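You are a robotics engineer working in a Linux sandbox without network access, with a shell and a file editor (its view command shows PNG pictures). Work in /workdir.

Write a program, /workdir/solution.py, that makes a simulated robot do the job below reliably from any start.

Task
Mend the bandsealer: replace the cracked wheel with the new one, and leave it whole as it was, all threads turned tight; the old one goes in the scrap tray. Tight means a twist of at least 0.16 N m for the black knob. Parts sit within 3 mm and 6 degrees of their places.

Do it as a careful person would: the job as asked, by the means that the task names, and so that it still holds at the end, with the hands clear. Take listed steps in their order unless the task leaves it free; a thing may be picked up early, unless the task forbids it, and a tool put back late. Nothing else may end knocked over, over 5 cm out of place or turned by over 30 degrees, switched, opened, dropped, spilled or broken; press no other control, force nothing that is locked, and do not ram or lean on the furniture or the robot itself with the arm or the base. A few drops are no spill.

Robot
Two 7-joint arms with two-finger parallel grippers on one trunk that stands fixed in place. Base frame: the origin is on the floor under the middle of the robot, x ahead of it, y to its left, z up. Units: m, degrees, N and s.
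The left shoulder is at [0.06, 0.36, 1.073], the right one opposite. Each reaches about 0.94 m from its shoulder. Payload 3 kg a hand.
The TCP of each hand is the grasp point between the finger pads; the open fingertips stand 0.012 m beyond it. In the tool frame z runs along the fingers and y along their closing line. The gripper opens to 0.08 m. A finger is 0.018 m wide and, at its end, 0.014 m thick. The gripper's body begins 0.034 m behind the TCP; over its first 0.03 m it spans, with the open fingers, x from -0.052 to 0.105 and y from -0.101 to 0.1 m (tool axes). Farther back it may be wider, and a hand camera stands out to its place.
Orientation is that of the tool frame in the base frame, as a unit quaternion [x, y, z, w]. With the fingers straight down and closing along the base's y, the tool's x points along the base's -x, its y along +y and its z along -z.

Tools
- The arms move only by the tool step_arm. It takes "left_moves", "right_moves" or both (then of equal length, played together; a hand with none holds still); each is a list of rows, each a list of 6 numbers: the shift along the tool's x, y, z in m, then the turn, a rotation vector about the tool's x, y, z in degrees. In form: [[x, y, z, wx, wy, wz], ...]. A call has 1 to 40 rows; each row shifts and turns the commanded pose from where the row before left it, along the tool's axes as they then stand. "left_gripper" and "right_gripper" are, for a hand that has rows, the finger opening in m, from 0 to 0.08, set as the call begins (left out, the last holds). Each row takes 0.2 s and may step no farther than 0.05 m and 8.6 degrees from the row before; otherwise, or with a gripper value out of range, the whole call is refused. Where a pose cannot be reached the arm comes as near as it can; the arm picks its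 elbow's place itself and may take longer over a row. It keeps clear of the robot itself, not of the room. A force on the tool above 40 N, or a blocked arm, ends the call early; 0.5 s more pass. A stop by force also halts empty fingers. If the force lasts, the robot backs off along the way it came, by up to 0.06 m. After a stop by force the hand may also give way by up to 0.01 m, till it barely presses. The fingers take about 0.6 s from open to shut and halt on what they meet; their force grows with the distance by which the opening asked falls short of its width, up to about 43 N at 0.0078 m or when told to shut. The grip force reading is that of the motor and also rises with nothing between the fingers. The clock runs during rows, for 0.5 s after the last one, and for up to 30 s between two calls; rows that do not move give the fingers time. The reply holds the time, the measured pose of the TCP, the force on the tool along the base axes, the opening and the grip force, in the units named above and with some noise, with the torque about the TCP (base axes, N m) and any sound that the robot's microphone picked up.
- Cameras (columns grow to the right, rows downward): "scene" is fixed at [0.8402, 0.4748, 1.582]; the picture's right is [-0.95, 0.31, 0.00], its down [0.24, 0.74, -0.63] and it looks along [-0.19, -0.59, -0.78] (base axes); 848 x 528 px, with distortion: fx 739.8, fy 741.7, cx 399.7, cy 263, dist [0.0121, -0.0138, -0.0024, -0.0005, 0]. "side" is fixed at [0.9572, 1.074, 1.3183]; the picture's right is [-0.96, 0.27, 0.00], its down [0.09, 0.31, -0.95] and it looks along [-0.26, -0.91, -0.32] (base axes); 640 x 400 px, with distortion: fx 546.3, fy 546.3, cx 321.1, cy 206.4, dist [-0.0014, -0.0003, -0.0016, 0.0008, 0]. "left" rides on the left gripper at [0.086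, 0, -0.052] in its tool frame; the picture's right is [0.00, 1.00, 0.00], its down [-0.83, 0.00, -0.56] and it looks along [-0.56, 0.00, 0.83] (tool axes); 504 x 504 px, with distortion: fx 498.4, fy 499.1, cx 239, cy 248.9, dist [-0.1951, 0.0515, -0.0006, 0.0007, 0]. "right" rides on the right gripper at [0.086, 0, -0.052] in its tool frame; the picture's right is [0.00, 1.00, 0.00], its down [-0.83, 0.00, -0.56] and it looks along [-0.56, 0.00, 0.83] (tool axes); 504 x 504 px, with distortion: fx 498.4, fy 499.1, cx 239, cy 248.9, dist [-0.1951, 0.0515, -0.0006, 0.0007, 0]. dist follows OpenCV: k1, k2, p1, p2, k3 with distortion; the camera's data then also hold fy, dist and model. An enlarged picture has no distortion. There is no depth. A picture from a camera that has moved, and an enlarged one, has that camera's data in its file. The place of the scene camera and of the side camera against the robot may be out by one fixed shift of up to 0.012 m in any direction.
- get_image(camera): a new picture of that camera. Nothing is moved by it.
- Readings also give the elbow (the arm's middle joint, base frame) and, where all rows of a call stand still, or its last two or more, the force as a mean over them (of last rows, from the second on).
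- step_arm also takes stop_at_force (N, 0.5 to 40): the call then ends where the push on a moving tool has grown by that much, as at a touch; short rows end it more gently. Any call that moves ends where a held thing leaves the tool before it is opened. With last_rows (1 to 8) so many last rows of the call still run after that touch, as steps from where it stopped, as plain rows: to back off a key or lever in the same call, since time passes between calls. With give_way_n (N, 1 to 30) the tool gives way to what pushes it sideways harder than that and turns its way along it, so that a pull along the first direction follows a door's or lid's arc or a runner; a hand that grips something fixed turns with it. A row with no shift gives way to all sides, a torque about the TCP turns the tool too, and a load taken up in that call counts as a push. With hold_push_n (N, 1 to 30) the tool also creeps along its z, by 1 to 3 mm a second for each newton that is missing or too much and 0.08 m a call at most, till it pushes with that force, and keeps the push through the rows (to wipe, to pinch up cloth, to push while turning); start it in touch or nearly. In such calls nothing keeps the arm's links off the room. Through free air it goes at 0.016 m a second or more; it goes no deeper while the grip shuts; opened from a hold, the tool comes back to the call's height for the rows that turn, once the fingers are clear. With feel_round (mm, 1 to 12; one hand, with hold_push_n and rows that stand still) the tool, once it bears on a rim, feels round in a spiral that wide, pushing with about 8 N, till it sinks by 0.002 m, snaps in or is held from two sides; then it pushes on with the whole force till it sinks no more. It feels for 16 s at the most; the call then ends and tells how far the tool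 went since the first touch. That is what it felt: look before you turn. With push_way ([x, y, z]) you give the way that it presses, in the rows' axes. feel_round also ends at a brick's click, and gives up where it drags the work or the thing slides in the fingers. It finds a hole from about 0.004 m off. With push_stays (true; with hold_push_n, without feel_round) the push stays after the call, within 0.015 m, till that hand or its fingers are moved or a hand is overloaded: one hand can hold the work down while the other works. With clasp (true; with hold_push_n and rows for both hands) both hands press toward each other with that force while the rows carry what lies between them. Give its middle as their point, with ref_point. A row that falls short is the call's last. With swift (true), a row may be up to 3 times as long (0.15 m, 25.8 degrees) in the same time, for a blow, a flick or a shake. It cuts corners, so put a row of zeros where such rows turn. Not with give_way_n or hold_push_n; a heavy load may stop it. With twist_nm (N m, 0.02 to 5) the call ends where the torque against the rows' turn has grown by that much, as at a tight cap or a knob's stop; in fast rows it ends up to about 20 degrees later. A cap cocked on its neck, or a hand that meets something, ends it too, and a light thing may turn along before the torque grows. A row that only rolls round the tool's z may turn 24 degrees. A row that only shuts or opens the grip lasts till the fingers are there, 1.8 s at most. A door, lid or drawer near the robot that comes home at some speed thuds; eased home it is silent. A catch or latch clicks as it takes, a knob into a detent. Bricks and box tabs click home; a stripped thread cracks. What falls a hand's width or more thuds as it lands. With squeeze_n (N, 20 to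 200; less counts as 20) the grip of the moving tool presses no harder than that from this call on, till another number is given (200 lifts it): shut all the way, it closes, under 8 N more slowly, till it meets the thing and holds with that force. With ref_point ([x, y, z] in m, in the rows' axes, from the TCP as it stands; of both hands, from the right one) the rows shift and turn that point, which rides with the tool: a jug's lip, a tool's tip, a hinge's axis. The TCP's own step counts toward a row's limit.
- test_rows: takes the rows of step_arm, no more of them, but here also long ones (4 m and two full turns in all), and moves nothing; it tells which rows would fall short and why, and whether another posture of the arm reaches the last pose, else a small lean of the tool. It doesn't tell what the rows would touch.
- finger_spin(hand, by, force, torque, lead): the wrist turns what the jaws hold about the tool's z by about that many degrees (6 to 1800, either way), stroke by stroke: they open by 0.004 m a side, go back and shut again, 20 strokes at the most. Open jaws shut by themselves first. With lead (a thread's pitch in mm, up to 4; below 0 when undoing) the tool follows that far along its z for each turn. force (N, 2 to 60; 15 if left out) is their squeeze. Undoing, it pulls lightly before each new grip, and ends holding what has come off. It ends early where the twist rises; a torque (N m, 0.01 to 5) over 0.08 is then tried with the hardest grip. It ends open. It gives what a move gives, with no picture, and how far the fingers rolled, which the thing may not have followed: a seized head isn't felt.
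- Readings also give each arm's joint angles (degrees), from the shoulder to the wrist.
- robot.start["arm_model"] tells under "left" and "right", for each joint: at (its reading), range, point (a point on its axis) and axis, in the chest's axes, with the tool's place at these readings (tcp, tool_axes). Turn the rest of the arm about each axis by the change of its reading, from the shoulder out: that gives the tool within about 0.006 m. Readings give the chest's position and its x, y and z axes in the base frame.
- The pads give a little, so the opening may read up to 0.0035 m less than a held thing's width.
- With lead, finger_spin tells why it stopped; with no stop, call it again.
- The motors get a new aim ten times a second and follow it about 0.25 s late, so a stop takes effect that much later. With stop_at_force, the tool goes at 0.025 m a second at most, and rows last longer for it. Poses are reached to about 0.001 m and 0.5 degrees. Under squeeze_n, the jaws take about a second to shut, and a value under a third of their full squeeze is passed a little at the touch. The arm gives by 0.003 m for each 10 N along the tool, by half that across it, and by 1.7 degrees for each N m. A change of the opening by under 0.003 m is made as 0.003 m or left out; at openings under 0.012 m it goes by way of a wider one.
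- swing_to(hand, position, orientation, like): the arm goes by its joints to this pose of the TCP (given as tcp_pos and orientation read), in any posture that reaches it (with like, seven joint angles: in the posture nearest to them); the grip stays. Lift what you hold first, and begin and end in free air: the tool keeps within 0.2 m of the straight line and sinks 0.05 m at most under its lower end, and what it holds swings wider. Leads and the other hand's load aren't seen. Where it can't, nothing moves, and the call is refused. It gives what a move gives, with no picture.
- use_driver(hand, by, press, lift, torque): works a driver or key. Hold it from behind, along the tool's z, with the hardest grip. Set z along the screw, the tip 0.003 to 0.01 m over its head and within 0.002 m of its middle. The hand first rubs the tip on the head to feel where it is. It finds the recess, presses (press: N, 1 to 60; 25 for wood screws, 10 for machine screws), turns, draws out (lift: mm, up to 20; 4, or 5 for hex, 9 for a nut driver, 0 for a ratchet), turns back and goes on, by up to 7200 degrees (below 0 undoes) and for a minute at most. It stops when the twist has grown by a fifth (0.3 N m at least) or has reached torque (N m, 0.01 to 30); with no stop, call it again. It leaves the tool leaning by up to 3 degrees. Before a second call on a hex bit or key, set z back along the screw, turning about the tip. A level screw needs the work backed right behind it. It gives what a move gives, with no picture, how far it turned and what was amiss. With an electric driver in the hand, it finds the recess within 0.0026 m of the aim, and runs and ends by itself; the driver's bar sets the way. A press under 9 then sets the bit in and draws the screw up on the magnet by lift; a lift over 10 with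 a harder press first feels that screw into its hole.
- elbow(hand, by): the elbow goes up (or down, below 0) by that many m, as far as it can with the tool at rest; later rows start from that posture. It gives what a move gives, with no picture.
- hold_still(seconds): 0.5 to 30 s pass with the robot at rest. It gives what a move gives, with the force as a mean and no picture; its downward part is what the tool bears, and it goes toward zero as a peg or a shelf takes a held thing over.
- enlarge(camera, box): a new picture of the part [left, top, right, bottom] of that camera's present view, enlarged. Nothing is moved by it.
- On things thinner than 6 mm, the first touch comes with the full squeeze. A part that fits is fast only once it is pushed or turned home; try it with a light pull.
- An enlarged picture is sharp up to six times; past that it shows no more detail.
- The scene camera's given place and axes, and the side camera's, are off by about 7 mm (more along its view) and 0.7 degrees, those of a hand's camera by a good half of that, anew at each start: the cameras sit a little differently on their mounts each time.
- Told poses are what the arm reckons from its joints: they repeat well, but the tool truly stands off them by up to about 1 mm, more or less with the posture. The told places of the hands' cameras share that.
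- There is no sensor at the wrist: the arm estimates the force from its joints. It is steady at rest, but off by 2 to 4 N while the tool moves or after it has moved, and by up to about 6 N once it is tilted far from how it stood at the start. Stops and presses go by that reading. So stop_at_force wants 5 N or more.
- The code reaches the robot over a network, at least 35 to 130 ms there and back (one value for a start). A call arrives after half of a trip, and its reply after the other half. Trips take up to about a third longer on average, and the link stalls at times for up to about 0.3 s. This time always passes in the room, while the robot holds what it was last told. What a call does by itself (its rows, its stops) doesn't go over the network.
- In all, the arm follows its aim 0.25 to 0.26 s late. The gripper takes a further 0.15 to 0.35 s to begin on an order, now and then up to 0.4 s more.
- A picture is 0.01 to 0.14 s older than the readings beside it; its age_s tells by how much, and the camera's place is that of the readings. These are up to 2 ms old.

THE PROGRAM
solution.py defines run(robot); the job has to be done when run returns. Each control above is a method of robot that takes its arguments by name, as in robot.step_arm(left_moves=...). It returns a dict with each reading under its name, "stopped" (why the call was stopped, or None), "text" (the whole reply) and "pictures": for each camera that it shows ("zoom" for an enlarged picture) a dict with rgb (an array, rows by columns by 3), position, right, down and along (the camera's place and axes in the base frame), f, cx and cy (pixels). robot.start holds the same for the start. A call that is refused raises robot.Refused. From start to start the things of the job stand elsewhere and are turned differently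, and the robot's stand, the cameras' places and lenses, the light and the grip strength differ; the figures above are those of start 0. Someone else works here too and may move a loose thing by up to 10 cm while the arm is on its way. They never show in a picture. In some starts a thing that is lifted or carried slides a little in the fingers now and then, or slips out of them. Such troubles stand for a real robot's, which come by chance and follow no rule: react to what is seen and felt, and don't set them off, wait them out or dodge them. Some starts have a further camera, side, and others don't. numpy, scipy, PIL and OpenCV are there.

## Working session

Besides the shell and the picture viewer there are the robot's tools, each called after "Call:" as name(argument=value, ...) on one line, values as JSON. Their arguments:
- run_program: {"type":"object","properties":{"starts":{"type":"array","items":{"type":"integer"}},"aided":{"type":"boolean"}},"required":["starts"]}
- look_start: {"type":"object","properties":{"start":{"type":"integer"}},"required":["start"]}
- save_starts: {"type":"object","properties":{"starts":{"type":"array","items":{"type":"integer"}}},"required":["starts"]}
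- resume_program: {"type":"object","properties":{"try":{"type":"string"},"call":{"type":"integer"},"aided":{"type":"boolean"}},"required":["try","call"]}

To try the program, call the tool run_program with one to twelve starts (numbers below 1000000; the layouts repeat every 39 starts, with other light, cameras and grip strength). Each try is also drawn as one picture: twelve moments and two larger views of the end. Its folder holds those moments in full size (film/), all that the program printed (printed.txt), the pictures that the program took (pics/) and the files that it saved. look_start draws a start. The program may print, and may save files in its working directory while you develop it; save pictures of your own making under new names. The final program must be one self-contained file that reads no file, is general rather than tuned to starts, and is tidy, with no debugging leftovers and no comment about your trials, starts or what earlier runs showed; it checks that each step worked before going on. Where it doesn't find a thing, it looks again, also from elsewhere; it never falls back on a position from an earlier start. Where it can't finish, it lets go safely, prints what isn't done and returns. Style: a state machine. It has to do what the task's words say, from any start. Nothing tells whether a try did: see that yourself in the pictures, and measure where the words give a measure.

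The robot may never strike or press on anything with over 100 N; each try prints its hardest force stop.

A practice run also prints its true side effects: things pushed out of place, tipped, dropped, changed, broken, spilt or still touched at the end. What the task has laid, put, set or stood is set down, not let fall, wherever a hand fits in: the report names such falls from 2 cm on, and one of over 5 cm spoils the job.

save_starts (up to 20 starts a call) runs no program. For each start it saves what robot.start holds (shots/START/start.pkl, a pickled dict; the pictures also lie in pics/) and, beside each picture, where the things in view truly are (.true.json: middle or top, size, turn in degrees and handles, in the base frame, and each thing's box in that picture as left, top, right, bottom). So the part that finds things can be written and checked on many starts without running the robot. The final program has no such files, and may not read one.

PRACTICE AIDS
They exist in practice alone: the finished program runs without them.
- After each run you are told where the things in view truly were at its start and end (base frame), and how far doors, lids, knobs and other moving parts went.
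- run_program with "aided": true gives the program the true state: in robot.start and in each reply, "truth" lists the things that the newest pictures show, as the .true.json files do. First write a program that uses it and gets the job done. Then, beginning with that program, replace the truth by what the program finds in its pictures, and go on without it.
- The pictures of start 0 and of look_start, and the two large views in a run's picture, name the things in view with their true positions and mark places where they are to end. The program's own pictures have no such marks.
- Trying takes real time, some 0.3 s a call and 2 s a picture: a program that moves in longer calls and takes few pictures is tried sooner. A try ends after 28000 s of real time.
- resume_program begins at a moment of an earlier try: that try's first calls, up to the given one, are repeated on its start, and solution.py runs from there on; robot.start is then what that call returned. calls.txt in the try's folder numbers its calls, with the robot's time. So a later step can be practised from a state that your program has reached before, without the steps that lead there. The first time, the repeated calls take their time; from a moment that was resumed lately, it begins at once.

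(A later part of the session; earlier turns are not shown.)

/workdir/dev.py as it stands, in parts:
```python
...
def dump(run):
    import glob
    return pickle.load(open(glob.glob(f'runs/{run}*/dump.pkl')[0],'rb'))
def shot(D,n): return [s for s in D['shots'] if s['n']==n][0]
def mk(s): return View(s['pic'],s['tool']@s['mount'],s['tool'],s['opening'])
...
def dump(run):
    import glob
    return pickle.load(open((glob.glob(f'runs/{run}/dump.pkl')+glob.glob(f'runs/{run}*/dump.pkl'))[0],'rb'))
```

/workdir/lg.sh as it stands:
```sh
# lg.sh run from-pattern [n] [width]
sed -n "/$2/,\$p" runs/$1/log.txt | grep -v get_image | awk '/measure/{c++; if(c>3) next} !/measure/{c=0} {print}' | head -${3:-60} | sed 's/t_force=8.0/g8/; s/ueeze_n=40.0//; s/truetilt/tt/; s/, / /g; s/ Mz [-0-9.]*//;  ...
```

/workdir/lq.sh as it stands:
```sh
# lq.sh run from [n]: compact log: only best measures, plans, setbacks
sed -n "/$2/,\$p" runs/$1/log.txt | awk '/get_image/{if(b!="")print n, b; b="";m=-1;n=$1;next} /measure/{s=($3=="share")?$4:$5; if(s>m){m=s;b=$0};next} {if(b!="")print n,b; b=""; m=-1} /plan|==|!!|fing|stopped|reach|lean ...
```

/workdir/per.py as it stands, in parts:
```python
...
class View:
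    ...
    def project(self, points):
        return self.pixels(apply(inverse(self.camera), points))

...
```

```bash
cd /workdir && cat > t28.py <<'E'
from dev import *
T=[]
for r,n in (('019_start17',87),('019_start17',142),('019_start17',145),('019_start16',None),('019_start17',40),('019_start17',158)):
    D=dump(r);s=shot(D,n) if n else [q for q in D['shots'] if q['state']=='START_KNOB'][1];v=mk(s);c=v.project(np.array(s['truth']['black knob']['centre'])).astype(int);c=np.clip(c,100,404)
    im=v.rgb[c[1]-100:c[1]+100,c[0]-100:c[0]+100];im=(255*(im/255)**.6).astype(np.uint8)[...,::-1]
    T.append(cv2.resize(im,(500,500),interpolation=cv2.INTER_CUBIC));print(s['truth']['black knob'])
cv2.imwrite('v/a.jpg',np.vstack([np.hstack(T[:3]),np.hstack(T[3:])]))
E
python3 t28.py; sh lq.sh 019_start28 "== fit_new" 16; grep -A6 "== start_knob" runs/019_start16/log.txt | head -0; sh lq.sh 019_start16 "== start_knob" 12
```

```text
{'name': 'black knob', 'centre': [0.627, -0.067, 0.75], 'size': [0.03, 0.03, 0.02], 'yaw': 142.0, 'tilt': 180, 'foot_top_z': [0.74, 0.76]}
{'name': 'black knob', 'centre': [0.596, 0.105, 0.816], 'size': [0.03, 0.03, 0.02], 'yaw': 62.0, 'tilt': 180, 'foot_top_z': [0.806, 0.826]}
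{'name': 'black knob', 'centre': [0.596, 0.105, 0.816], 'size': [0.03, 0.03, 0.02], 'yaw': 62.0, 'tilt': 180, 'foot_top_z': [0.806, 0.826]}
{'name': 'black knob', 'centre': [0.597, 0.104, 0.816], 'size': [0.03, 0.03, 0.02], 'yaw': -12.0, 'tilt': 0, 'foot_top_z': [0.806, 0.826]}
== fit_new cpu 105
   plan new wheel left yaw(sealer) 83 lean 10 off [-0.0 1.0 -2.0] gap 24 strain 0.2 None
147  new wheel share 0.99 d 0.13 tilt 0.1 err [0.8 -1.3 1.7] yaw -0.5 tt 0
150  new wheel share 0.91 d 0.10 tilt 0.2 err [0.8 -1.2 2.0] yaw -0.3 tt 0
151 step l 1 gripper=0.0  t 498.5 [0.8069 0.1745 0.7642] yaw -51.9 lean 10.2 w 0.0518  
155  new wheel share 0.84 d 0.10 tilt 0.7 err [0.3 -0.3 1.1] yaw 0.4 tt 0
164  new wheel share 0.87 d 0.14 tilt 0.1 err [0.8 -1.5 1.1] yaw 0.2 tt 0
== start_knob cpu 111
   plan knob left yaw(sealer) 50 lean 0 off [0.0 0.0 -3.0] gap 18 strain 0.0 None
167  knob share 0.81 d 0.12 tilt 0.4 err [0.5 -1.4 1.9] yaw 0.5 tt 0
   plan knob left yaw(sealer) 5 lean 0 off [0.0 0.0 -3.0] gap 14 strain 0.0 None
169  knob share 0.32 d 0.14 tilt 0.3 err [0.5 -1.1 2.3] yaw 0.6 tt 0
172  knob share 0.78 d 0.34 tilt 32.8 err [-139.4 -160.7 -102.9] yaw 0.6 tt 0
!! setback the knob cannot be reached
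== recover cpu 148
== start_knob cpu 149
== start_knob cpu 84
   plan knob left yaw(sealer) 50 lean 0 off [-0.0 0.0 -3.0] gap 18 strain 0.0 None
136  knob share 0.75 d 0.14 tilt 0.1 err [0.2 0.1 1.1] yaw -0.5 tt 0
139  knob share 0.87 d 0.10 tilt 0.1 err [0.2 -0.4 0.7] yaw -0.6 tt 0
140 step l 1 gripper=0.0  t 467.6 [0.5972 0.1037 0.8247] yaw -85.2 lean 0.2 w 0.028  
144  knob share 0.89 d 0.10 tilt 0.5 err [-0.6 -0.4 0.8] yaw 0.2 tt 0
150 fing l 0 by=360 force=25 lead=1.25 torque=0.35 t 500.5 [0.5872 0.2043 0.8619] yaw 146.3 lean 0.3 w 0.0425  ['fingers rolled: 360.0' 'strokes: 3']
== tighten cpu 90
153  knob share 0.64 d 0.12 tilt 0.2 err [-0.7 0.4 0.7] yaw -0.1 tt 0
155 fing l 0 by=720 force=25 lead=1.25 torque=0.35 t 555.0 [0.5875 0.2043 0.8584] yaw 134.4 lean 0.4 w 0.0445  ['fingers rolled: 720.0' 'strokes: 5']
158  knob share 0.60 d 0.12 tilt 0.1 err [-0.8 0.5 1.1] yaw -0.1 tt 0
160 fing l 0 by=720 force=25 lead=1.25 torque=0.35 t 609.9 [0.5873 0.2044 0.8555] yaw 134.5 lean 0.4 w 0.0445  ['fingers rolled: 720.0' 'strokes: 5']Traceback (most recent call last):
  File "/workdir/t28.py", line 4, in <module>
    D=dump(r);s=shot(D,n) if n else [q for q in D['shots'] if q['state']=='START_KNOB'][1];v=mk(s);c=v.project(np.array(s['truth']['black knob']['centre'])).astype(int);c=np.clip(c,100,404)
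                ~~~~^^^^^
  File "/workdir/dev.py", line 8, in shot
    def shot(D,n): return [s for s in D['shots'] if s['n']==n][0]
                          ~~~~~~~~~~~~~~~~~~~~~~~~~~~~~~~~~~~~^^^
IndexError: list index out of range
```

View /workdir/v/a.jpg

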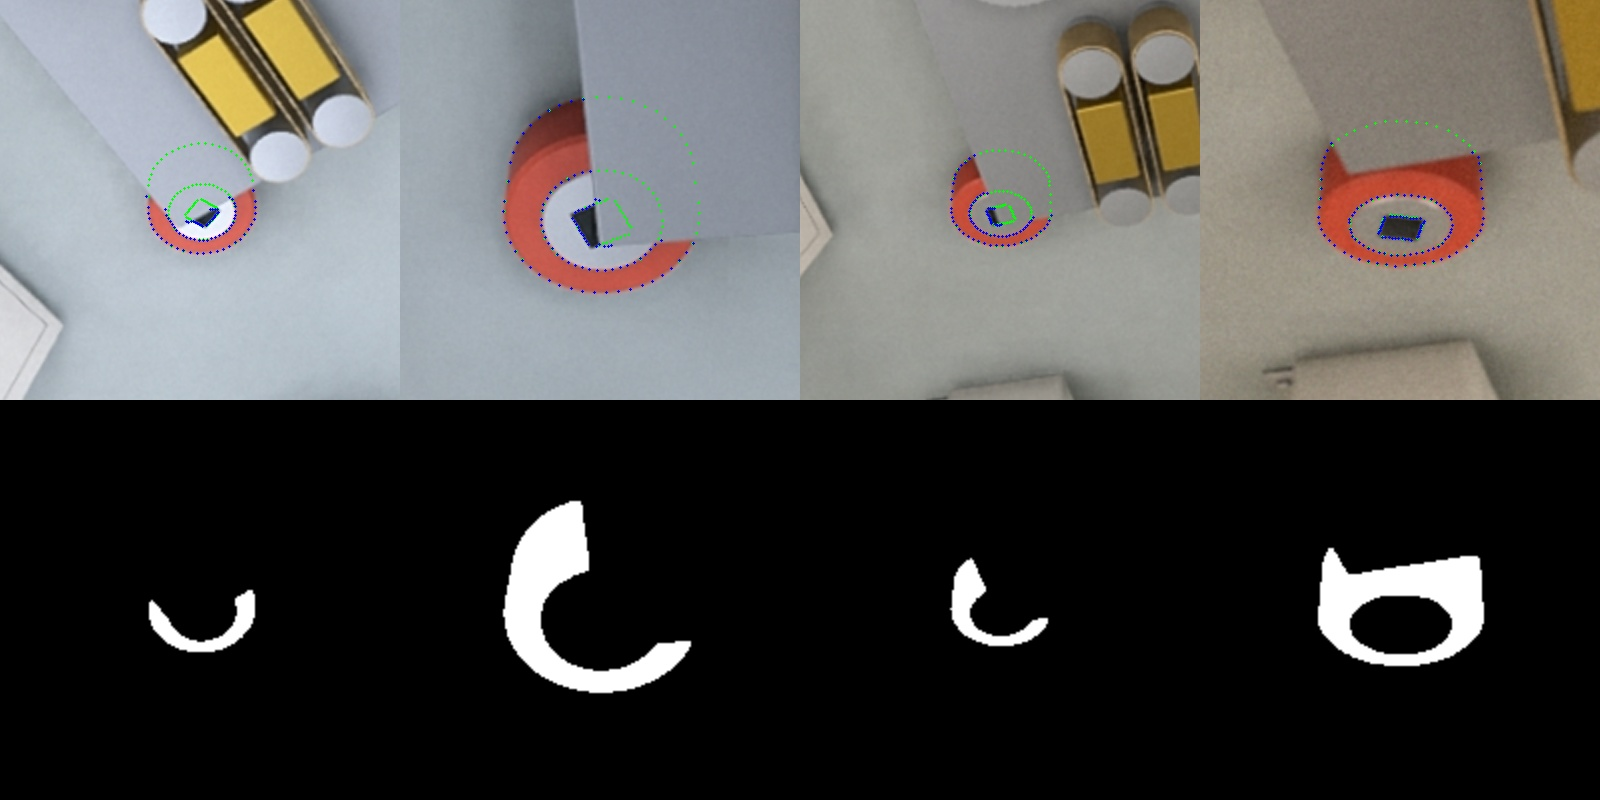

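```bash
cd /workdir && sed -i "s/('019_start17',40),('019_start17',158)/('019_start28',167),('019_start28',169)/" t28.py && python3 t28.py >/dev/null; sh lg.sh 019_start28 "== start_knob" 14 200
```

```text
== start_knob cpu 111
   plan knob left yaw(sealer) 50 lean 0 off [0.0 0.0 -3.0] gap 18 strain 0.0 None
165 step l 1 gripper=0.0446  t 523.6 [0.5425 0.1735 0.8941] yaw -25.6 lean 10.2 F [1.3 1.5 0.0] w 0.045  
166 step l 10 t 527.3 [0.5626 0.0681 0.8838] yaw -85.2 lean 0.3 F [2.0 1.7 0.2] w 0.045  
   measure knob share 0.02 d 0.12 moved [-8.3 9.9 8.0 0.3 0.5 -18.0] tilt 0.6 err [1.8 -16.8 8.9] yaw -17.7 tt 0
   measure knob share 0.81 d 0.12 moved [-0.1 0.5 2.2 -0.4 -0.2 -0.0] tilt 0.4 err [0.5 -1.4 1.9] yaw 0.5 tt 0
   measure knob share 0.27 d 0.11 moved [1.5 -11.0 -23.2 0.3 2.6 -19.0] tilt 2.6 err [-0.3 3.3 10.5] yaw -18.5 tt 0
   plan knob left yaw(sealer) 5 lean 0 off [0.0 0.0 -3.0] gap 14 strain 0.0 None
168 step l 7 t 534.6 [0.5625 0.0969 0.8855] yaw -130.3 lean 0.3 F [1.4 -0.4 -0.7] w 0.045  
   measure knob share 0.32 d 0.14 moved [-0.1 0.2 0.4 0.1 -0.3 0.1] tilt 0.3 err [0.5 -1.1 2.3] yaw 0.6 tt 0
   measure knob share 0.32 d 0.14 moved [5.9 6.2 2.6 0.1 -0.3 0.1] tilt 0.3 err [0.5 -1.1 2.3] yaw 0.6 tt 0
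   measure knob share 0.16 d 0.22 moved [0.0 1.4 1.6 -0.3 -0.1 17.3] tilt 0.3 err [-29.5 -50.0 -64.7] yaw 17.8 tt 0
170 step l 2 t 548.3 [0.5627 0.0966 0.8602] yaw -129.7 lean 0.3 F [1.2 0.7 0.3] w 0.045  
171 step l 8 g8 t 550.5 [0.5626 0.0962 0.8253] yaw -130.3 lean 0.5 F [1.8 -0.7 0.5] w 0.045  
```

View /workdir/v/a.jpg

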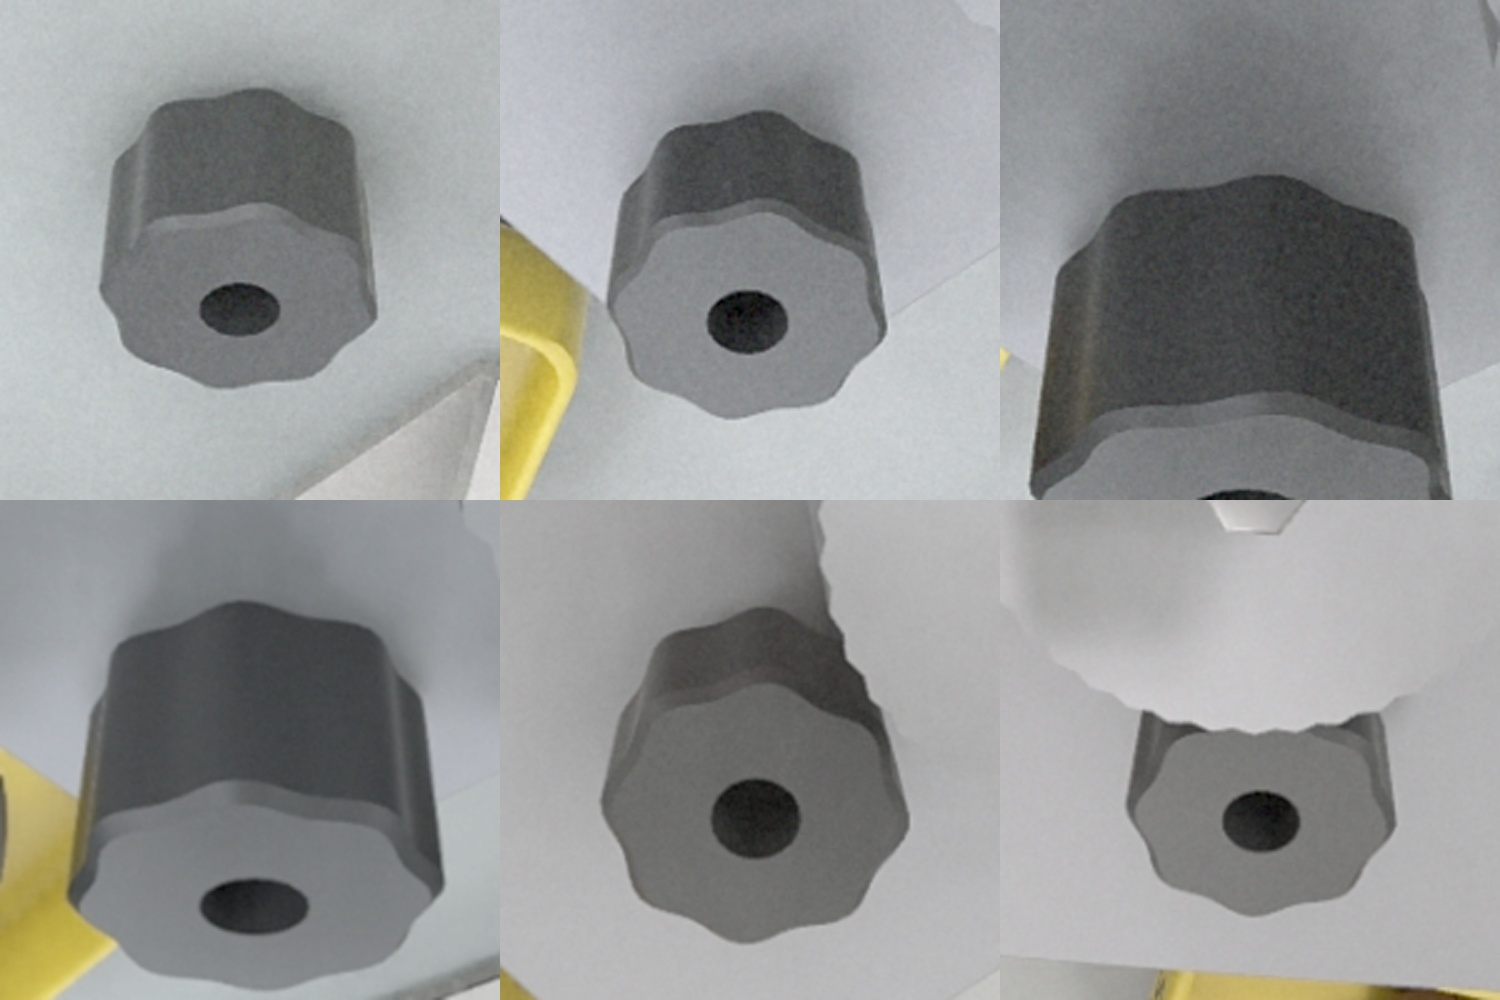

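```bash
cd /workdir && ls && wc -l src/*.py && cat build.sh && cat src/a_head.py
```

```text
__pycache__
build.sh
cal1.py
cal2.py
cal2t.py
cal3.py
cal4.py
col.py
d26.npy
d26t.npy
dev.py
e1.py
e2.py
e3.py
e4.py
e5.py
e6.py
ed.py
final.py
geo.py
lg.sh
lib0.py
lq.sh
m.py
mon.sh
mon.txt
mont.py
o0
o1
per.py
pics
r0.pkl
r1.pkl
runs
s.py
shots
solution.py
src
src_v1
src_v2
src_v3
start0
summ.py
t1.py
t10.py
t11.py
t12.py
t13.py
t14.py
t15.py
t16.py
t17.py
t18.py
t18b.py
t19.py
t2.py
t20.py
t21.py
t22.py
t23.py
t24.py
t25.py
t26.py
t27.py
t28.py
t3.py
t4.py
t5.py
t6.py
t7.py
t8.py
t9.py
tab.py
v
  150 src/a_head.py
  186 src/b_view.py
  284 src/c_fit.py
  138 src/d_hand.py
   99 src/e_room.py
  384 src/f_job.py
  223 src/g_job.py
   25 src/x_collect.py
   19 src/x_shape.py
   17 src/x_twist.py
   70 src/z_debug.py
   28 src/z_fault.py
 1623 total
cd /workdir
cat src/a_head.py src/b_view.py src/c_fit.py src/d_hand.py src/e_room.py src/f_job.py src/g_job.py > final.py
cp final.py per.py
if [ "$1" = final ]; then cp final.py solution.py; elif [ "$1" = fault ]; then cat final.py src/z_debug.py src/z_fault.py > solution.py; else cat final.py src/z_debug.py > solution.py; fi
python3 -m py_compile solution.py; wc -l final.py
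"""Mend the band sealer: swap its cracked pressure wheel for the new one.

The job is a state machine (class Job). Parts are spotted by colour and then measured by fitting
their outlines in the hand cameras' pictures. What stands around is mapped by stereo, and each
grip is chosen for reach and clearance. Lengths are in m, angles in degrees, forces in N.
A pose is a 4x4 matrix; a part's pose lies at the middle of its top face.
"""
from collections import Counter
from dataclasses import dataclass
from enum import Enum
from functools import cached_property, partial
from itertools import product
from typing import Callable

import cv2
import numpy as np
from scipy.ndimage import gaussian_filter1d, map_coordinates
from scipy.optimize import least_squares
from scipy.spatial.transform import Rotation, Slerp

UP = np.array([0.0, 0.0, 1.0])

# The parts.
WHEEL_R, WHEEL_H, TYRE_CHAMFER = 0.026, 0.024, 0.0015
HUB_R, HUB_H, HOLE_HALF = 0.016, 0.001, 0.0063
KNOB_R, KNOB_H, KNOB_LOBE, KNOB_CHAMFER, BORE_R = 0.0148, 0.020, 0.0006, 0.0011, 0.0041
TRAY_HALF, TRAY_H, TRAY_WALL = np.array([0.055, 0.065]), 0.03, 0.004
THREAD_PITCH = 1.25  # mm
THREAD_LENGTH = 0.008  # the knob takes its thread this far above its seat
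TIGHT = 0.35  # N m, with a margin over the 0.16 that the job asks

# The sealer's frame: on the shaft, level with the seated wheel's top; y points to the drive wheel.
DECK_Z, BENCH_Z, STUD_TOP = -0.030, -0.096, 0.013
DRIVE_WHEEL, DRIVE_WHEEL_R = np.array([0.0, 0.0539, -0.001]), 0.0259
PULLEYS, PULLEY_R = np.array([[x, y, -0.0072] for x in (-0.0656, -0.1373) for y in (0.0126, 0.0406)]), 0.0114
HEATERS = np.array([[x, y, -0.010] for x in (-0.09, -0.11) for y in (0.013, 0.041)])
BARE_DECK = np.array([[x, y, DECK_Z] for x in (-0.08, -0.12) for y in (-0.025, 0.085)])
DECK_BOX = (-0.153, 0.088, -0.038, 0.102, DECK_Z)  # x from, x to, y from, y to, top
SEALER_BOXES = [DECK_BOX, (-0.15, -0.052, -0.001, 0.054, -0.006), (0.043, 0.067, -0.05, -0.038, -0.045),
                (-0.175, 0.11, 0.018, 0.046, -0.088)]
SEALER_POSTS = [(DRIVE_WHEEL, DRIVE_WHEEL_R), (DRIVE_WHEEL + 0.006 * UP, 0.005), (STUD_TOP * UP, 0.008)]
KNOB_REST = np.array([0.064, 0.078, DECK_Z])
RESTS = np.array([KNOB_REST, [0.056, -0.004, DECK_Z], [0.058, 0.012, DECK_Z], [-0.22, -0.05, BENCH_Z],
                  *([x, -0.1, BENCH_Z] for x in (-0.16, -0.08, 0.0))])  # on the deck, and on the bench before it

# The robot. The camera mount's columns are the picture's right, down and along, and its place.
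CAMERA_MOUNT = np.array([[0, -0.8264, -0.563, 0.086], [1, 0, 0, 0], [0, -0.563, 0.8264, -0.052], [0, 0, 0, 1]])
WRIST_BACK, WRIST_ASIDE, ARM_R = 0.207, 0.088, 0.062  # from the TCP to the wrist's middle, and the links' radius
HAND_BOXES = [(-0.022, 0.022, -0.103, 0.103, -0.05, -0.034), (-0.031, 0.031, -0.103, 0.103, -0.11, -0.05),
              (-0.053, -0.03, -0.017, 0.017, -0.085, -0.046), (0.07, 0.111, -0.015, 0.015, -0.09, -0.049)]
FINGER_TAPER = ([-0.034, -0.022, 0.012], [0.027, 0.027, 0.014])  # places along the tool, and thickness there
PAD_MIDDLE = 0.005  # the middle of the pads' contact with a part lies this far beyond the TCP
FRONT = np.array([0.42, 0.0])  # the free space before the robot, from which a hand looks around
USUAL_BENCH = 0.74  # the height at which the search begins; the real one is measured
HIGH, LOW = 0.36, 0.18  # the TCP's heights over the bench to look around, and to look closer
HOVER = 0.06  # how far the TCP stands off a part to measure it
TAKE_PLAY, LEAVE_PLAY = 0.015, 0.008  # the fingers stand so much wider than a part to take it, and to leave it
TOUCH, PULL, SQUEEZE = 8.0, 25.0, 40.0
STILL = [0.0] * 6
FAINT, FAIR, GOOD = 0.2, 0.4, 0.65  # ratings of a part's fit to a picture
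LEVEL = 5.0  # a part that is measured to tilt by less stands flat
TRIES = 5  # of each step of the job


# ------------------------------------------------------------------------------------------ poses

def pose(position, rotation=np.eye(3)):
    matrix = np.eye(4)
    matrix[:3, :3], matrix[:3, 3] = rotation, position
    return matrix


def turn(axis, angle):
    return Rotation.from_euler(axis, angle, degrees=True).as_matrix()


def yawed(angle, position=(0, 0, 0)):
    return pose(position, turn("z", angle))


def nudge(matrix, x):
    """The pose shifted by x[:3] and turned by the rotation vector x[3:], along its own axes."""
    return matrix @ pose(x[:3], Rotation.from_rotvec(x[3:], degrees=True).as_matrix())


def raised(matrix, height):
    return pose(height * UP) @ matrix


def backed(tool, distance=HOVER):
    return tool @ pose(-distance * UP)


def apply(matrix, points):
    return np.asarray(points) @ matrix[:3, :3].T + matrix[:3, 3]


def inverse(matrix):
    return np.linalg.inv(matrix)


def unit(vectors):
    return vectors / np.linalg.norm(vectors, axis=-1, keepdims=True)


def yaw_of(matrix):
    """Heading of a pose, read from its y axis, which stays level when a tool leans."""
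    return np.degrees(np.arctan2(-matrix[..., 0, 1], matrix[..., 1, 1]))


def tilt_of(matrix):
    return np.degrees(np.arccos(np.clip(matrix[..., 2, 2], -1, 1)))


def lean_of(tool):
    return 180 - tilt_of(tool)


def levelled(matrix):
    return yawed(yaw_of(matrix), matrix[:3, 3])


def wrap(angle, period=360.0):
    return (angle + period / 2) % period - period / 2


def tool_pose(position, yaw, lean=0.0):
    """Fingers down, the camera facing along yaw; a positive lean tips the fingers that way too."""
    return pose(position, turn("z", yaw) @ turn("y", 180 - lean))


def apart(a, b):
    """Distance and angle between two poses."""
    angle = Rotation.from_matrix(a[:3, :3].T @ b[:3, :3]).magnitude()
    return np.linalg.norm(a[:3, 3] - b[:3, 3]), np.degrees(angle)


# Grips on a round part: a row for each hold and lean, a column for each yaw. The plain rows come first;
# the others hold the part off its middle or by its brim, which serves only to get it out of a tight spot.
LEANS, YAWS = (-35, -25, -5, 5, 25, 35, *range(-70, 71, 10)), range(0, 360, 10)
HOLDS = [(ahead, 0, higher) for higher in (0, 0.004) for ahead in (0, 0.006, -0.006)]
GRIPS = np.array([[yawed(yaw) @ backed(tool_pose(hold - PAD_MIDDLE * UP, 0, lean), PAD_MIDDLE) for yaw in YAWS]
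                  for hold in HOLDS for lean in LEANS])
GRIP_COSTS = np.array([[2 * np.count_nonzero(hold)] for hold in HOLDS for _ in LEANS])
PLAIN_ROWS, ALL_ROWS = np.arange(len(LEANS)), np.arange(len(GRIPS))

# The ways in which a dropped part may lie, and the angles from which a part settles flat when let go.
TOPPLES = [turn("z", yaw) @ turn("y", tilt) @ turn("z", -yaw)
           for tilt, step in ((20, 45), (42, 30), (66, 22.5), (90, 15)) for yaw in np.arange(0, 360 - 180 * (tilt == 90), step)]
TIPS = (0, 15, -15, 30, -30)
```

```bash
cd /workdir && cat src/f_job.py
```

```text
# ---------------------------------------------------------------------------- looking and handling

@dataclass
class Berth:
    """Where a part may be taken or left: at one of some places, turned by any multiple of step."""
    places: list
    step: int = 10
    play: float = LEAVE_PLAY
    lean: float = None  # given for the shaft, where only the fitter works and leans by this at most

    @property
    def tips(self):
        return TIPS if self.lean is None else TIPS[:1]


class Worker:
    """Knows where things are, and can look for, take and put down the loose parts."""

    def __init__(self, robot):
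        readings = dict(robot.start)
        self.robot, self.room = robot, Room()
        self.hands = [Hand(robot, name, readings) for name in ("left", "right")]
        self.hand = self.fitter = self.hands[0]  # the hand in use, and the one that works at the shaft
        self.sealer = self.tray = None
        self.knob = Part("knob", "dark", knob_outline, KNOB_R, KNOB_H, 45, False, 0.003)
        self.old = Part("cracked wheel", "brown", wheel_outline, WHEEL_R, WHEEL_H, 90, False, 0.002)
        self.new = Part("new wheel", "red", wheel_outline, WHEEL_R, WHEEL_H, 90, True, 0.002)

    @property
    def bench(self):
        return USUAL_BENCH if self.sealer is None else self.sealer[2, 3] + BENCH_Z

    def on_shaft(self, place):
        return np.linalg.norm(place[:2, 3] - self.sealer[:2, 3]) < 0.006 and tilt_of(place) < 15

    def over_shaft(self, height):
        """The tool upright on the shaft's axis, with its camera on the side away from the drive wheel."""
        return self.sealer @ tool_pose(height * UP, 90)

    def handiest(self, point):
        return min(self.hands, key=lambda hand: abs(np.linalg.norm(point[:2] - hand.shoulder[:2]) - 0.52))

    def map_room(self, without=None):
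        parts = [part for part in (self.knob, self.old, self.new)
                 if part not in (without, self.hand.part) and part.pose is not None]
        self.room.update(self.sealer, self.tray, parts)

    # Getting about.

    def use(self, hand):
        """Work with this hand from now on; the other one waits at its own side."""
        if hand is not self.hand:
            self.park()
            self.hand = hand

    def park(self):
        self.travel(tool_pose(self.hand.shoulder + [0.3, 0.1 * np.sign(self.hand.shoulder[1]), 0.08], 0))

    def travel(self, goal):
        """Go to a pose in free air, rising on the way as far as the things in between require."""
        for corner in [goal] if self.sealer is None else self.way_to(goal):
            distance, angle = apart(self.hand.tool, corner)
            if distance > 0.002 or angle > 1:
                self.hand.go(corner)

    def way_to(self, goal):
        hand, start = self.hand, self.hand.tool
        self.map_room()
        for height in np.arange(min(start[2, 3], goal[2, 3]), self.bench + HIGH + 0.06, 0.01):
            first, last = (raised(end, max(height - end[2, 3], 0)) for end in (start, goal))
            if self.room.clearance(hand, raised(hand.path(first, last, 0.01), -0.008), hand.skin).min() > 0.012:
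                return first, last, goal
        raise Setback("there is no clear way")

    # Looking.

    def overlook(self, point, attempt=0, height=HIGH):
        """A picture of a place from above; further attempts look from other sides."""
        hand = self.hand
        tools = np.array([tool_pose([0, 0, 0], yaw, lean) for yaw in YAWS for lean in range(-20, 31, 10)])
        cameras = tools @ hand.mount
        length = (self.bench + height + cameras[:, 2, 3] - point[2]) / -cameras[:, 2, 2]
        tools[:, :3, 3] = point - length[:, None] * cameras[:, :3, 2] - cameras[:, :3, 3]
        side = np.degrees(np.arctan2(*(point[:2] - FRONT)[::-1])) + (0, 50, -50)[attempt % 3]
        cost = hand.strain(tools) + (wrap(yaw_of(tools) - side) / 40) ** 2 + (3 * length / height - 4) ** 2
        cost += (np.linalg.norm(tools[:, :2, 3] - FRONT, axis=1) / 0.3) ** 4
        if self.sealer is not None:
            self.map_room()
            cost += 30 * self.room.hidden(tools @ hand.mount, point, 0.035)
            cost[self.room.clearance(hand, tools, hand.skin) < 0.05] = np.inf
        if np.isfinite(cost.min()):
            if not hand.part:
                hand.open(0.06)
            self.travel(tools[cost.argmin()])
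        return hand.view()

    def scan(self, view):
        """Add what a view shows to the map, with two more pictures from close by."""
        views, inward = [view], np.append(unit(self.hand.shoulder[:2] - view.tool[:2, 3]), 0)
        back = unit(view.tool[:3, 0] * [1, 1, 0])
        for shift in (0.04 * np.cross(UP, inward) + 0.01 * UP, 0.035 * back + 0.025 * UP):
            self.hand.move(pose(shift) @ view.tool)
            views.append(self.hand.view())
        self.room.points = np.vstack([self.room.points, stereo_points(views)])

    def leads(self, last, spot):
        """Places worth a look: the last known one, what the fixed cameras suggest, the whole bench."""
        if last is not None:
            yield np.append(last[:2], self.bench)
        middle = FRONT + [0.2, 0] if self.sealer is None else self.sealer[:2, 3]
        cameras = [name for name in ("scene", "side") if name in self.robot.start["pictures"]]
        views = [View(self.robot.get_image(camera=name)["pictures"][name]) for name in cameras]
        spots = [item for view in views for item in spot(view, Plan(middle, 0.6, 0.003))]
        for _, place in sorted(spots, key=lambda item: -item[0])[:4]:
            yield place[:3, 3]
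        for x, y in ((0, 0), (0, 0.25), (0, -0.25), (0.22, 0.12), (0.22, -0.12), (-0.22, 0.12), (-0.22, -0.12)):
            yield np.append(middle + [x, y], self.bench)

    def find_sealer(self):
        for attempt, point in enumerate(self.leads(None, spot_sealer)):
            self.use(self.handiest(point))
            view = self.overlook(point, attempt)
            for _, guess in spot_sealer(view, Plan(point, 0.3)):
                found, share = fit_outline(view, guess, sealer_outline, [0.01] * 3 + [0.3, 0.3, 5],
                                           (0.008, 0.005, 0.003, 0.001, 0.001))
                if share > 0.55:
                    self.sealer = levelled(found)
                    return
        raise Setback("the sealer is not to be seen")

    def find_tray(self):
        spot = partial(spot_tray, bench=self.bench, least=0.2)
        for attempt, point in enumerate(self.leads(None if self.tray is None else self.tray[:3, 3], spot)):
            view = self.overlook(point, attempt)
            for _, self.tray in spot_tray(view, Plan(point, 0.3), self.bench):
                return view
        raise Setback("the scrap tray is not to be seen")

    def supported(self, part, place, margin):
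        """Whether there is anything for a part to rest on at a pose: the bench, the tray or the sealer."""
        x, y, _ = apply(inverse(self.sealer), part.middle(place))
        height, by_tray = part.underside(place) - self.sealer[2, 3], self.tray is not None and apart(self.tray, place)[0] < 0.1
        on_sealer = beside_deck(x, y) < margin / 2 and DECK_Z - margin < height < STUD_TOP + margin
        return on_sealer or beside_deck(x, y) > 0 and -margin < height - BENCH_Z < margin + TRAY_H * by_tray

    def spots(self, part, view, plan):
        """Candidates (score, pose) for a part: lone patches of its colour and size, on the bench or the sealer."""
        found = []
        for floor in self.sealer[2, 3] + np.array([BENCH_Z, DECK_Z, 0.004]):
            patch = view.read(view.colours[part.colour], plan.at(floor + part.height / 2))
            score = plan.ring_mean(patch, 0, part.radius) - plan.ring_mean(patch, 1.4 * part.radius, 1.9 * part.radius)
            found += [(value, pose(point)) for value, point in plan.peaks(score, floor + part.height, 0.3, 8)]
        return sorted((item for item in found if self.supported(part, item[1], 0.02)), key=lambda item: -item[0])

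    def identify(self, part, view, guesses):
        """Fits (pose, rating) of a part, standing or toppled, near any of some guesses; the best first."""
        def sound(fits):
            return [(found, rating) for found, rating in fits if self.supported(part, found, 0.015)]

        fits = sound(part.measure(view, guess) for guess in guesses[:6])
        if all(rating < GOOD for _, rating in fits):
            fits += sound(part.measure(view, guess, part.toppled(guess)) for guess in guesses[:3])
        return sorted(fits, key=lambda fit: -fit[1])

    def detect(self, part, view, plan):
        return self.identify(part, view, [place for _, place in self.spots(part, view, plan)])

    def find(self, part):
        """Where a part is. If that is not known, search from high up and then look closer."""
        if part.pose is not None:
            return part.pose
        for attempt, point in enumerate(self.leads(part.last, partial(self.spots, part))):
            view, tried = self.overlook(point, attempt), []
            candidates = [place for place, rating in self.detect(part, view, Plan(point, 0.3)) if rating > FAINT]
            if candidates:
                self.scan(view)
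                self.map_room()
            for place in candidates:
                if all(apart(place, other)[0] > 0.03 for other in tried) and len(tried) < 3:
                    tried.append(place)
                    if self.room.hidden(view.camera, place[:3, 3], 0.01) < 0.6 and self.confirm(part, place):
                        return part.pose
        raise Setback(f"the {part.name} is not to be seen")

    def confirm(self, part, place):
        """Tells whether a closer look, too, shows a part at a pose."""
        view = self.overlook(part.middle(place), height=LOW)
        for found, rating in self.identify(part, view, [place])[:1]:
            if rating > FAIR and np.linalg.norm(part.middle(found) - part.middle(place)) < 0.025:
                part.note(found)
                self.scan(view)
        return part.pose is not None

    def refine(self, part, view=None):
        """Measure a part from close by. Tells whether it is about where it was thought to be."""
        def credit(fit):
            return fit[1] * (2 if part.stayed(expected, fit[0]) else 1)

        view, expected = view or self.hand.view(), part.pose
        best = part.measure(view, expected)
        if credit(best) < GOOD:
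            best = max([best, *self.detect(part, view, Plan(expected[:2, 3], 0.12))], key=credit)
        if credit(best) < FAIR:
            part.lose(expected)
            return False
        part.note(best[0])
        return part.stayed(expected, part.pose)

    # Choosing grips.

    def costs(self, hand, part, berth, tools):
        """What it costs a hand to serve a berth with each of these tool poses."""
        cost = self.room.cost(hand, tools, hand_skin(2 * part.radius + berth.play))
        if berth.lean is None:
            return cost
        turned = wrap(yaw_of(tools) - yaw_of(self.over_shaft(0)))
        allowed = (hand is self.fitter) & (abs(turned) < 50) & (lean_of(tools) < berth.lean)
        return np.where(allowed, cost + (turned / 45) ** 2, np.inf)

    def grip_costs(self, hand, part, berth, rows=PLAIN_ROWS, tips=(0,)):
        """The cost of each grip on a part at a berth."""
        tools = np.array([backed(place, part.depth) @ GRIPS[rows] for place in berth.places])
        costs = np.min([self.costs(hand, part, berth, part.tipped(tools, tip)) + (tip / 15) ** 2 for tip in tips], (0, 1))
        return np.min([np.roll(costs, shift, 1) for shift in range(0, len(YAWS), berth.step // YAWS.step)], 0)

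    def rests(self, part):
        """Free places to leave a part for a while."""
        places = [self.sealer @ pose(foot + part.height * UP) for foot in RESTS]
        return [place for place in places if self.room.gap(apply(raised(place, 0.012), part.foot)).min() > 0.003]

    def plan(self, part, berth):
        """The hand and tool pose to take a part to a berth, and the resting place on the way if one is needed."""
        def taking(hand, place, rows=PLAIN_ROWS):
            here = Berth([place], 360, TAKE_PLAY, 22 if self.on_shaft(place) else None)
            hovering = backed(backed(place, part.depth) @ GRIPS[rows]) @ hand.mount
            blind = 10 * self.room.hidden(hovering, place[:3, 3], part.radius)
            return self.grip_costs(hand, part, here, rows) + GRIP_COSTS[rows] + blind + (hand is not self.hand)

        self.map_room(without=part)
        there = {hand: self.grip_costs(hand, part, berth) for hand in self.hands}
        options = [(taking(hand, part.pose) + there[hand], PLAIN_ROWS, hand, part.pose, None) for hand in self.hands]
        if min(option[0].min() for option in options) > 12:
            onwards = [(Berth([place], 90), min((taking(hand, place) + there[hand]).min() for hand in self.hands))
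                       for place in self.rests(part)]
            tips = TIPS if tilt_of(part.pose) > LEVEL else TIPS[:1]
            for hand, place in product(self.hands, [part.pose, part.pose @ part.flip][:1 + (tilt_of(part.pose) > 60)]):
                here = taking(hand, place, ALL_ROWS)
                rows = here.min(1).argsort()[:12]
                options += [(here[rows] + self.grip_costs(hand, part, rest, rows, tips) + 2 * onward + 3, rows, hand, place, rest)
                            for rest, onward in onwards if np.isfinite(here.min() + onward)]
        costs, rows, hand, part.pose, rest = min(options, key=lambda option: option[0].min())
        if not np.isfinite(costs.min()):
            raise Setback(f"the {part.name} cannot be reached")
        return hand, backed(part.pose, part.depth) @ GRIPS[rows].reshape(-1, 4, 4)[costs.argmin()], rest

    # Handling.

    def approach(self, hand, part, tool):
        """Bring the open fingers round a part. Tells whether it stayed in its place meanwhile."""
        offset = pose(tool[:3, 3] - part.pose[:3, 3], tool[:3, :3])
        self.use(hand)
        if not hand.calibrated:
            self.overlook(part.pose[:3, 3])
        hand.open(2 * part.radius + TAKE_PLAY)
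        self.travel(backed(tool))
        if not self.refine(part):
            return False
        tool = pose(part.pose[:3, 3]) @ offset
        hand.go(backed(tool, 0.035))
        hand.go(tool, 0.005, TOUCH)
        hand.settle(tool, 0.001)
        if self.room.hidden(tool @ hand.mount, part.pose[:3, 3], part.radius) > 0 or self.refine(part):
            return True
        hand.go(backed(tool))
        return False

    def lift(self, part):
        """Close the fingers on a part, and draw it up off the shaft and away from what stands close by."""
        hand = self.hand
        hand.grip(0.0)
        if abs(hand.opening - 2 * part.radius) > 0.004:
            part.lose(part.pose)
            raise Setback(f"the fingers did not close on the {part.name}")
        hand.part, hand.held = part, inverse(hand.tool) @ part.pose
        stud = self.sealer[2, 3] + STUD_TOP - part.underside(part.pose)
        if not hand.move(raised(hand.tool, 0.012 + max(stud, 0) * self.on_shaft(part.pose)), 0.005, PULL):
            self.put(part.pose)
            raise Setback(f"the {part.name} is stuck")
        self.map_room()
        tools = np.array([pose(shift) @ hand.tool for shift in [(0, 0, 0), *circle(0.012, 0, 12)]])
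        gaps = np.minimum(self.room.clearance(hand, tools, hand.skin), 0.012) * np.isfinite(hand.strain(tools))
        if gaps.argmax():
            hand.go(tools[gaps.argmax()], 0.004, TOUCH)

    def reach_for(self, part, berth):
        """Get the open fingers round a part, in a grip fit for a berth. Gives the resting place, if one is needed."""
        for _ in range(4):
            self.find(part)
            hand, tool, rest = self.plan(part, berth)
            if self.approach(hand, part, tool):
                return rest
        raise Setback(f"the {part.name} does not stay in one place")

    def take(self, part, berth):
        """End up holding a part in a grip fit for a berth, changing grip or hand at a resting place if need be."""
        if self.hand.part is part:
            return
        for _ in range(3):
            rest = self.reach_for(part, berth)
            self.lift(part)
            if rest is None:
                return
            self.put(self.carry(rest, 0.04))
        raise Setback(f"there is no good grip on the {part.name}")

    def gauge(self):
        """Measure how the part sits in the fingers, where it may slide or swing. Tells whether it is as thought."""
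        hand, view = self.hand, self.hand.view()
        part, expected = hand.part, hand.tool @ hand.held
        found, rating = part.measure(view, expected, tilt=3.0)
        if rating < GOOD:
            swung = [hand.tool @ pose(np.zeros(3), turn("y", swing)) @ hand.held for swing in range(-75, 76, 10)]
            found, rating = part.measure(view, expected, swung)
        if rating < FAINT:
            return True
        change = inverse(expected) @ found
        hand.held = hand.held @ (change if tilt_of(change) > 2.5 else levelled(change))
        return part.stayed(expected, found)

    def carry(self, berth, height):
        """Bring the held part to a height over a berth. Gives the pose at which it is to be left."""
        hand, part = self.hand, self.hand.part
        flat = np.array([place @ yawed(angle) for place in berth.places for angle in range(0, 360, berth.step)])
        self.map_room()
        for _ in range(3):
            tools = np.concatenate([part.tipped(flat @ inverse(hand.held), tip) for tip in berth.tips])
            cost = self.costs(hand, part, berth, tools) + np.repeat(berth.tips, len(flat)) ** 2 / 15 ** 2
            cost += (hand.turn_between(hand.tool, tools) / 200) ** 2
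            cost += np.linalg.norm(tools[:, :3, 3] - hand.tool[:3, 3], axis=1) / 0.1
            if not np.isfinite(cost.min()):
                break
            goal = tools[cost.argmin()] @ hand.held
            self.travel(raised(tools[cost.argmin()], height))
            if self.gauge():
                return goal
        raise Setback(f"the {part.name} cannot be put down as it is held")

    def put(self, goal):
        """Let the held part down to a pose, feeling for what is under it, and leave it there."""
        hand = self.hand
        tool = goal @ inverse(hand.held)
        if hand.tool[2, 3] > tool[2, 3] + 0.03:
            hand.go(raised(tool, 0.035))
            hand.move(raised(tool, 0.006), 0.005, TOUCH)
        if hand.tool[2, 3] > tool[2, 3] + 0.014:
            raise Setback(f"something is in the {hand.part.name}'s way")
        if hand.move(raised(tool, -0.015), 0.002, TOUCH):
            raise Setback(f"there is nothing under the {hand.part.name}")
        self.release()

    def slip_over(self, goal, mouth):
        """Lower the held part over the stud to a pose; the close fit begins at the height mouth above that."""
        hand = self.hand
        tool = goal @ inverse(hand.held)
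        clear = self.sealer[2, 3] + STUD_TOP - goal[2, 3] + hand.part.height + 0.004
        for height in sorted({clear, mouth + 0.004}, reverse=True):
            hand.go(raised(tool, height), 0.003, TOUCH)
            hand.settle(raised(tool, height), 0.0005)
        hand.move(raised(tool, -0.002), 0.002, TOUCH)
        if hand.tool[2, 3] > tool[2, 3] + 0.003:
            down = (hand.tool[:3, :3].T @ -UP).tolist()
            hand.step([STILL] * 2, hold_push_n=12, feel_round=3, push_way=down)
        if hand.tool[2, 3] > tool[2, 3] + 0.003:
            raise Setback(f"the {hand.part.name} does not go down over the shaft")

    def release(self):
        """Open the fingers, draw back and look where the part stands."""
        hand, part = self.hand, self.hand.part
        part.pose, hand.part = part.flat(hand.tool @ hand.held), None
        hand.open(2 * part.radius + LEAVE_PLAY)
        hand.go(backed(hand.tool), 0.015)
        self.refine(part)
```

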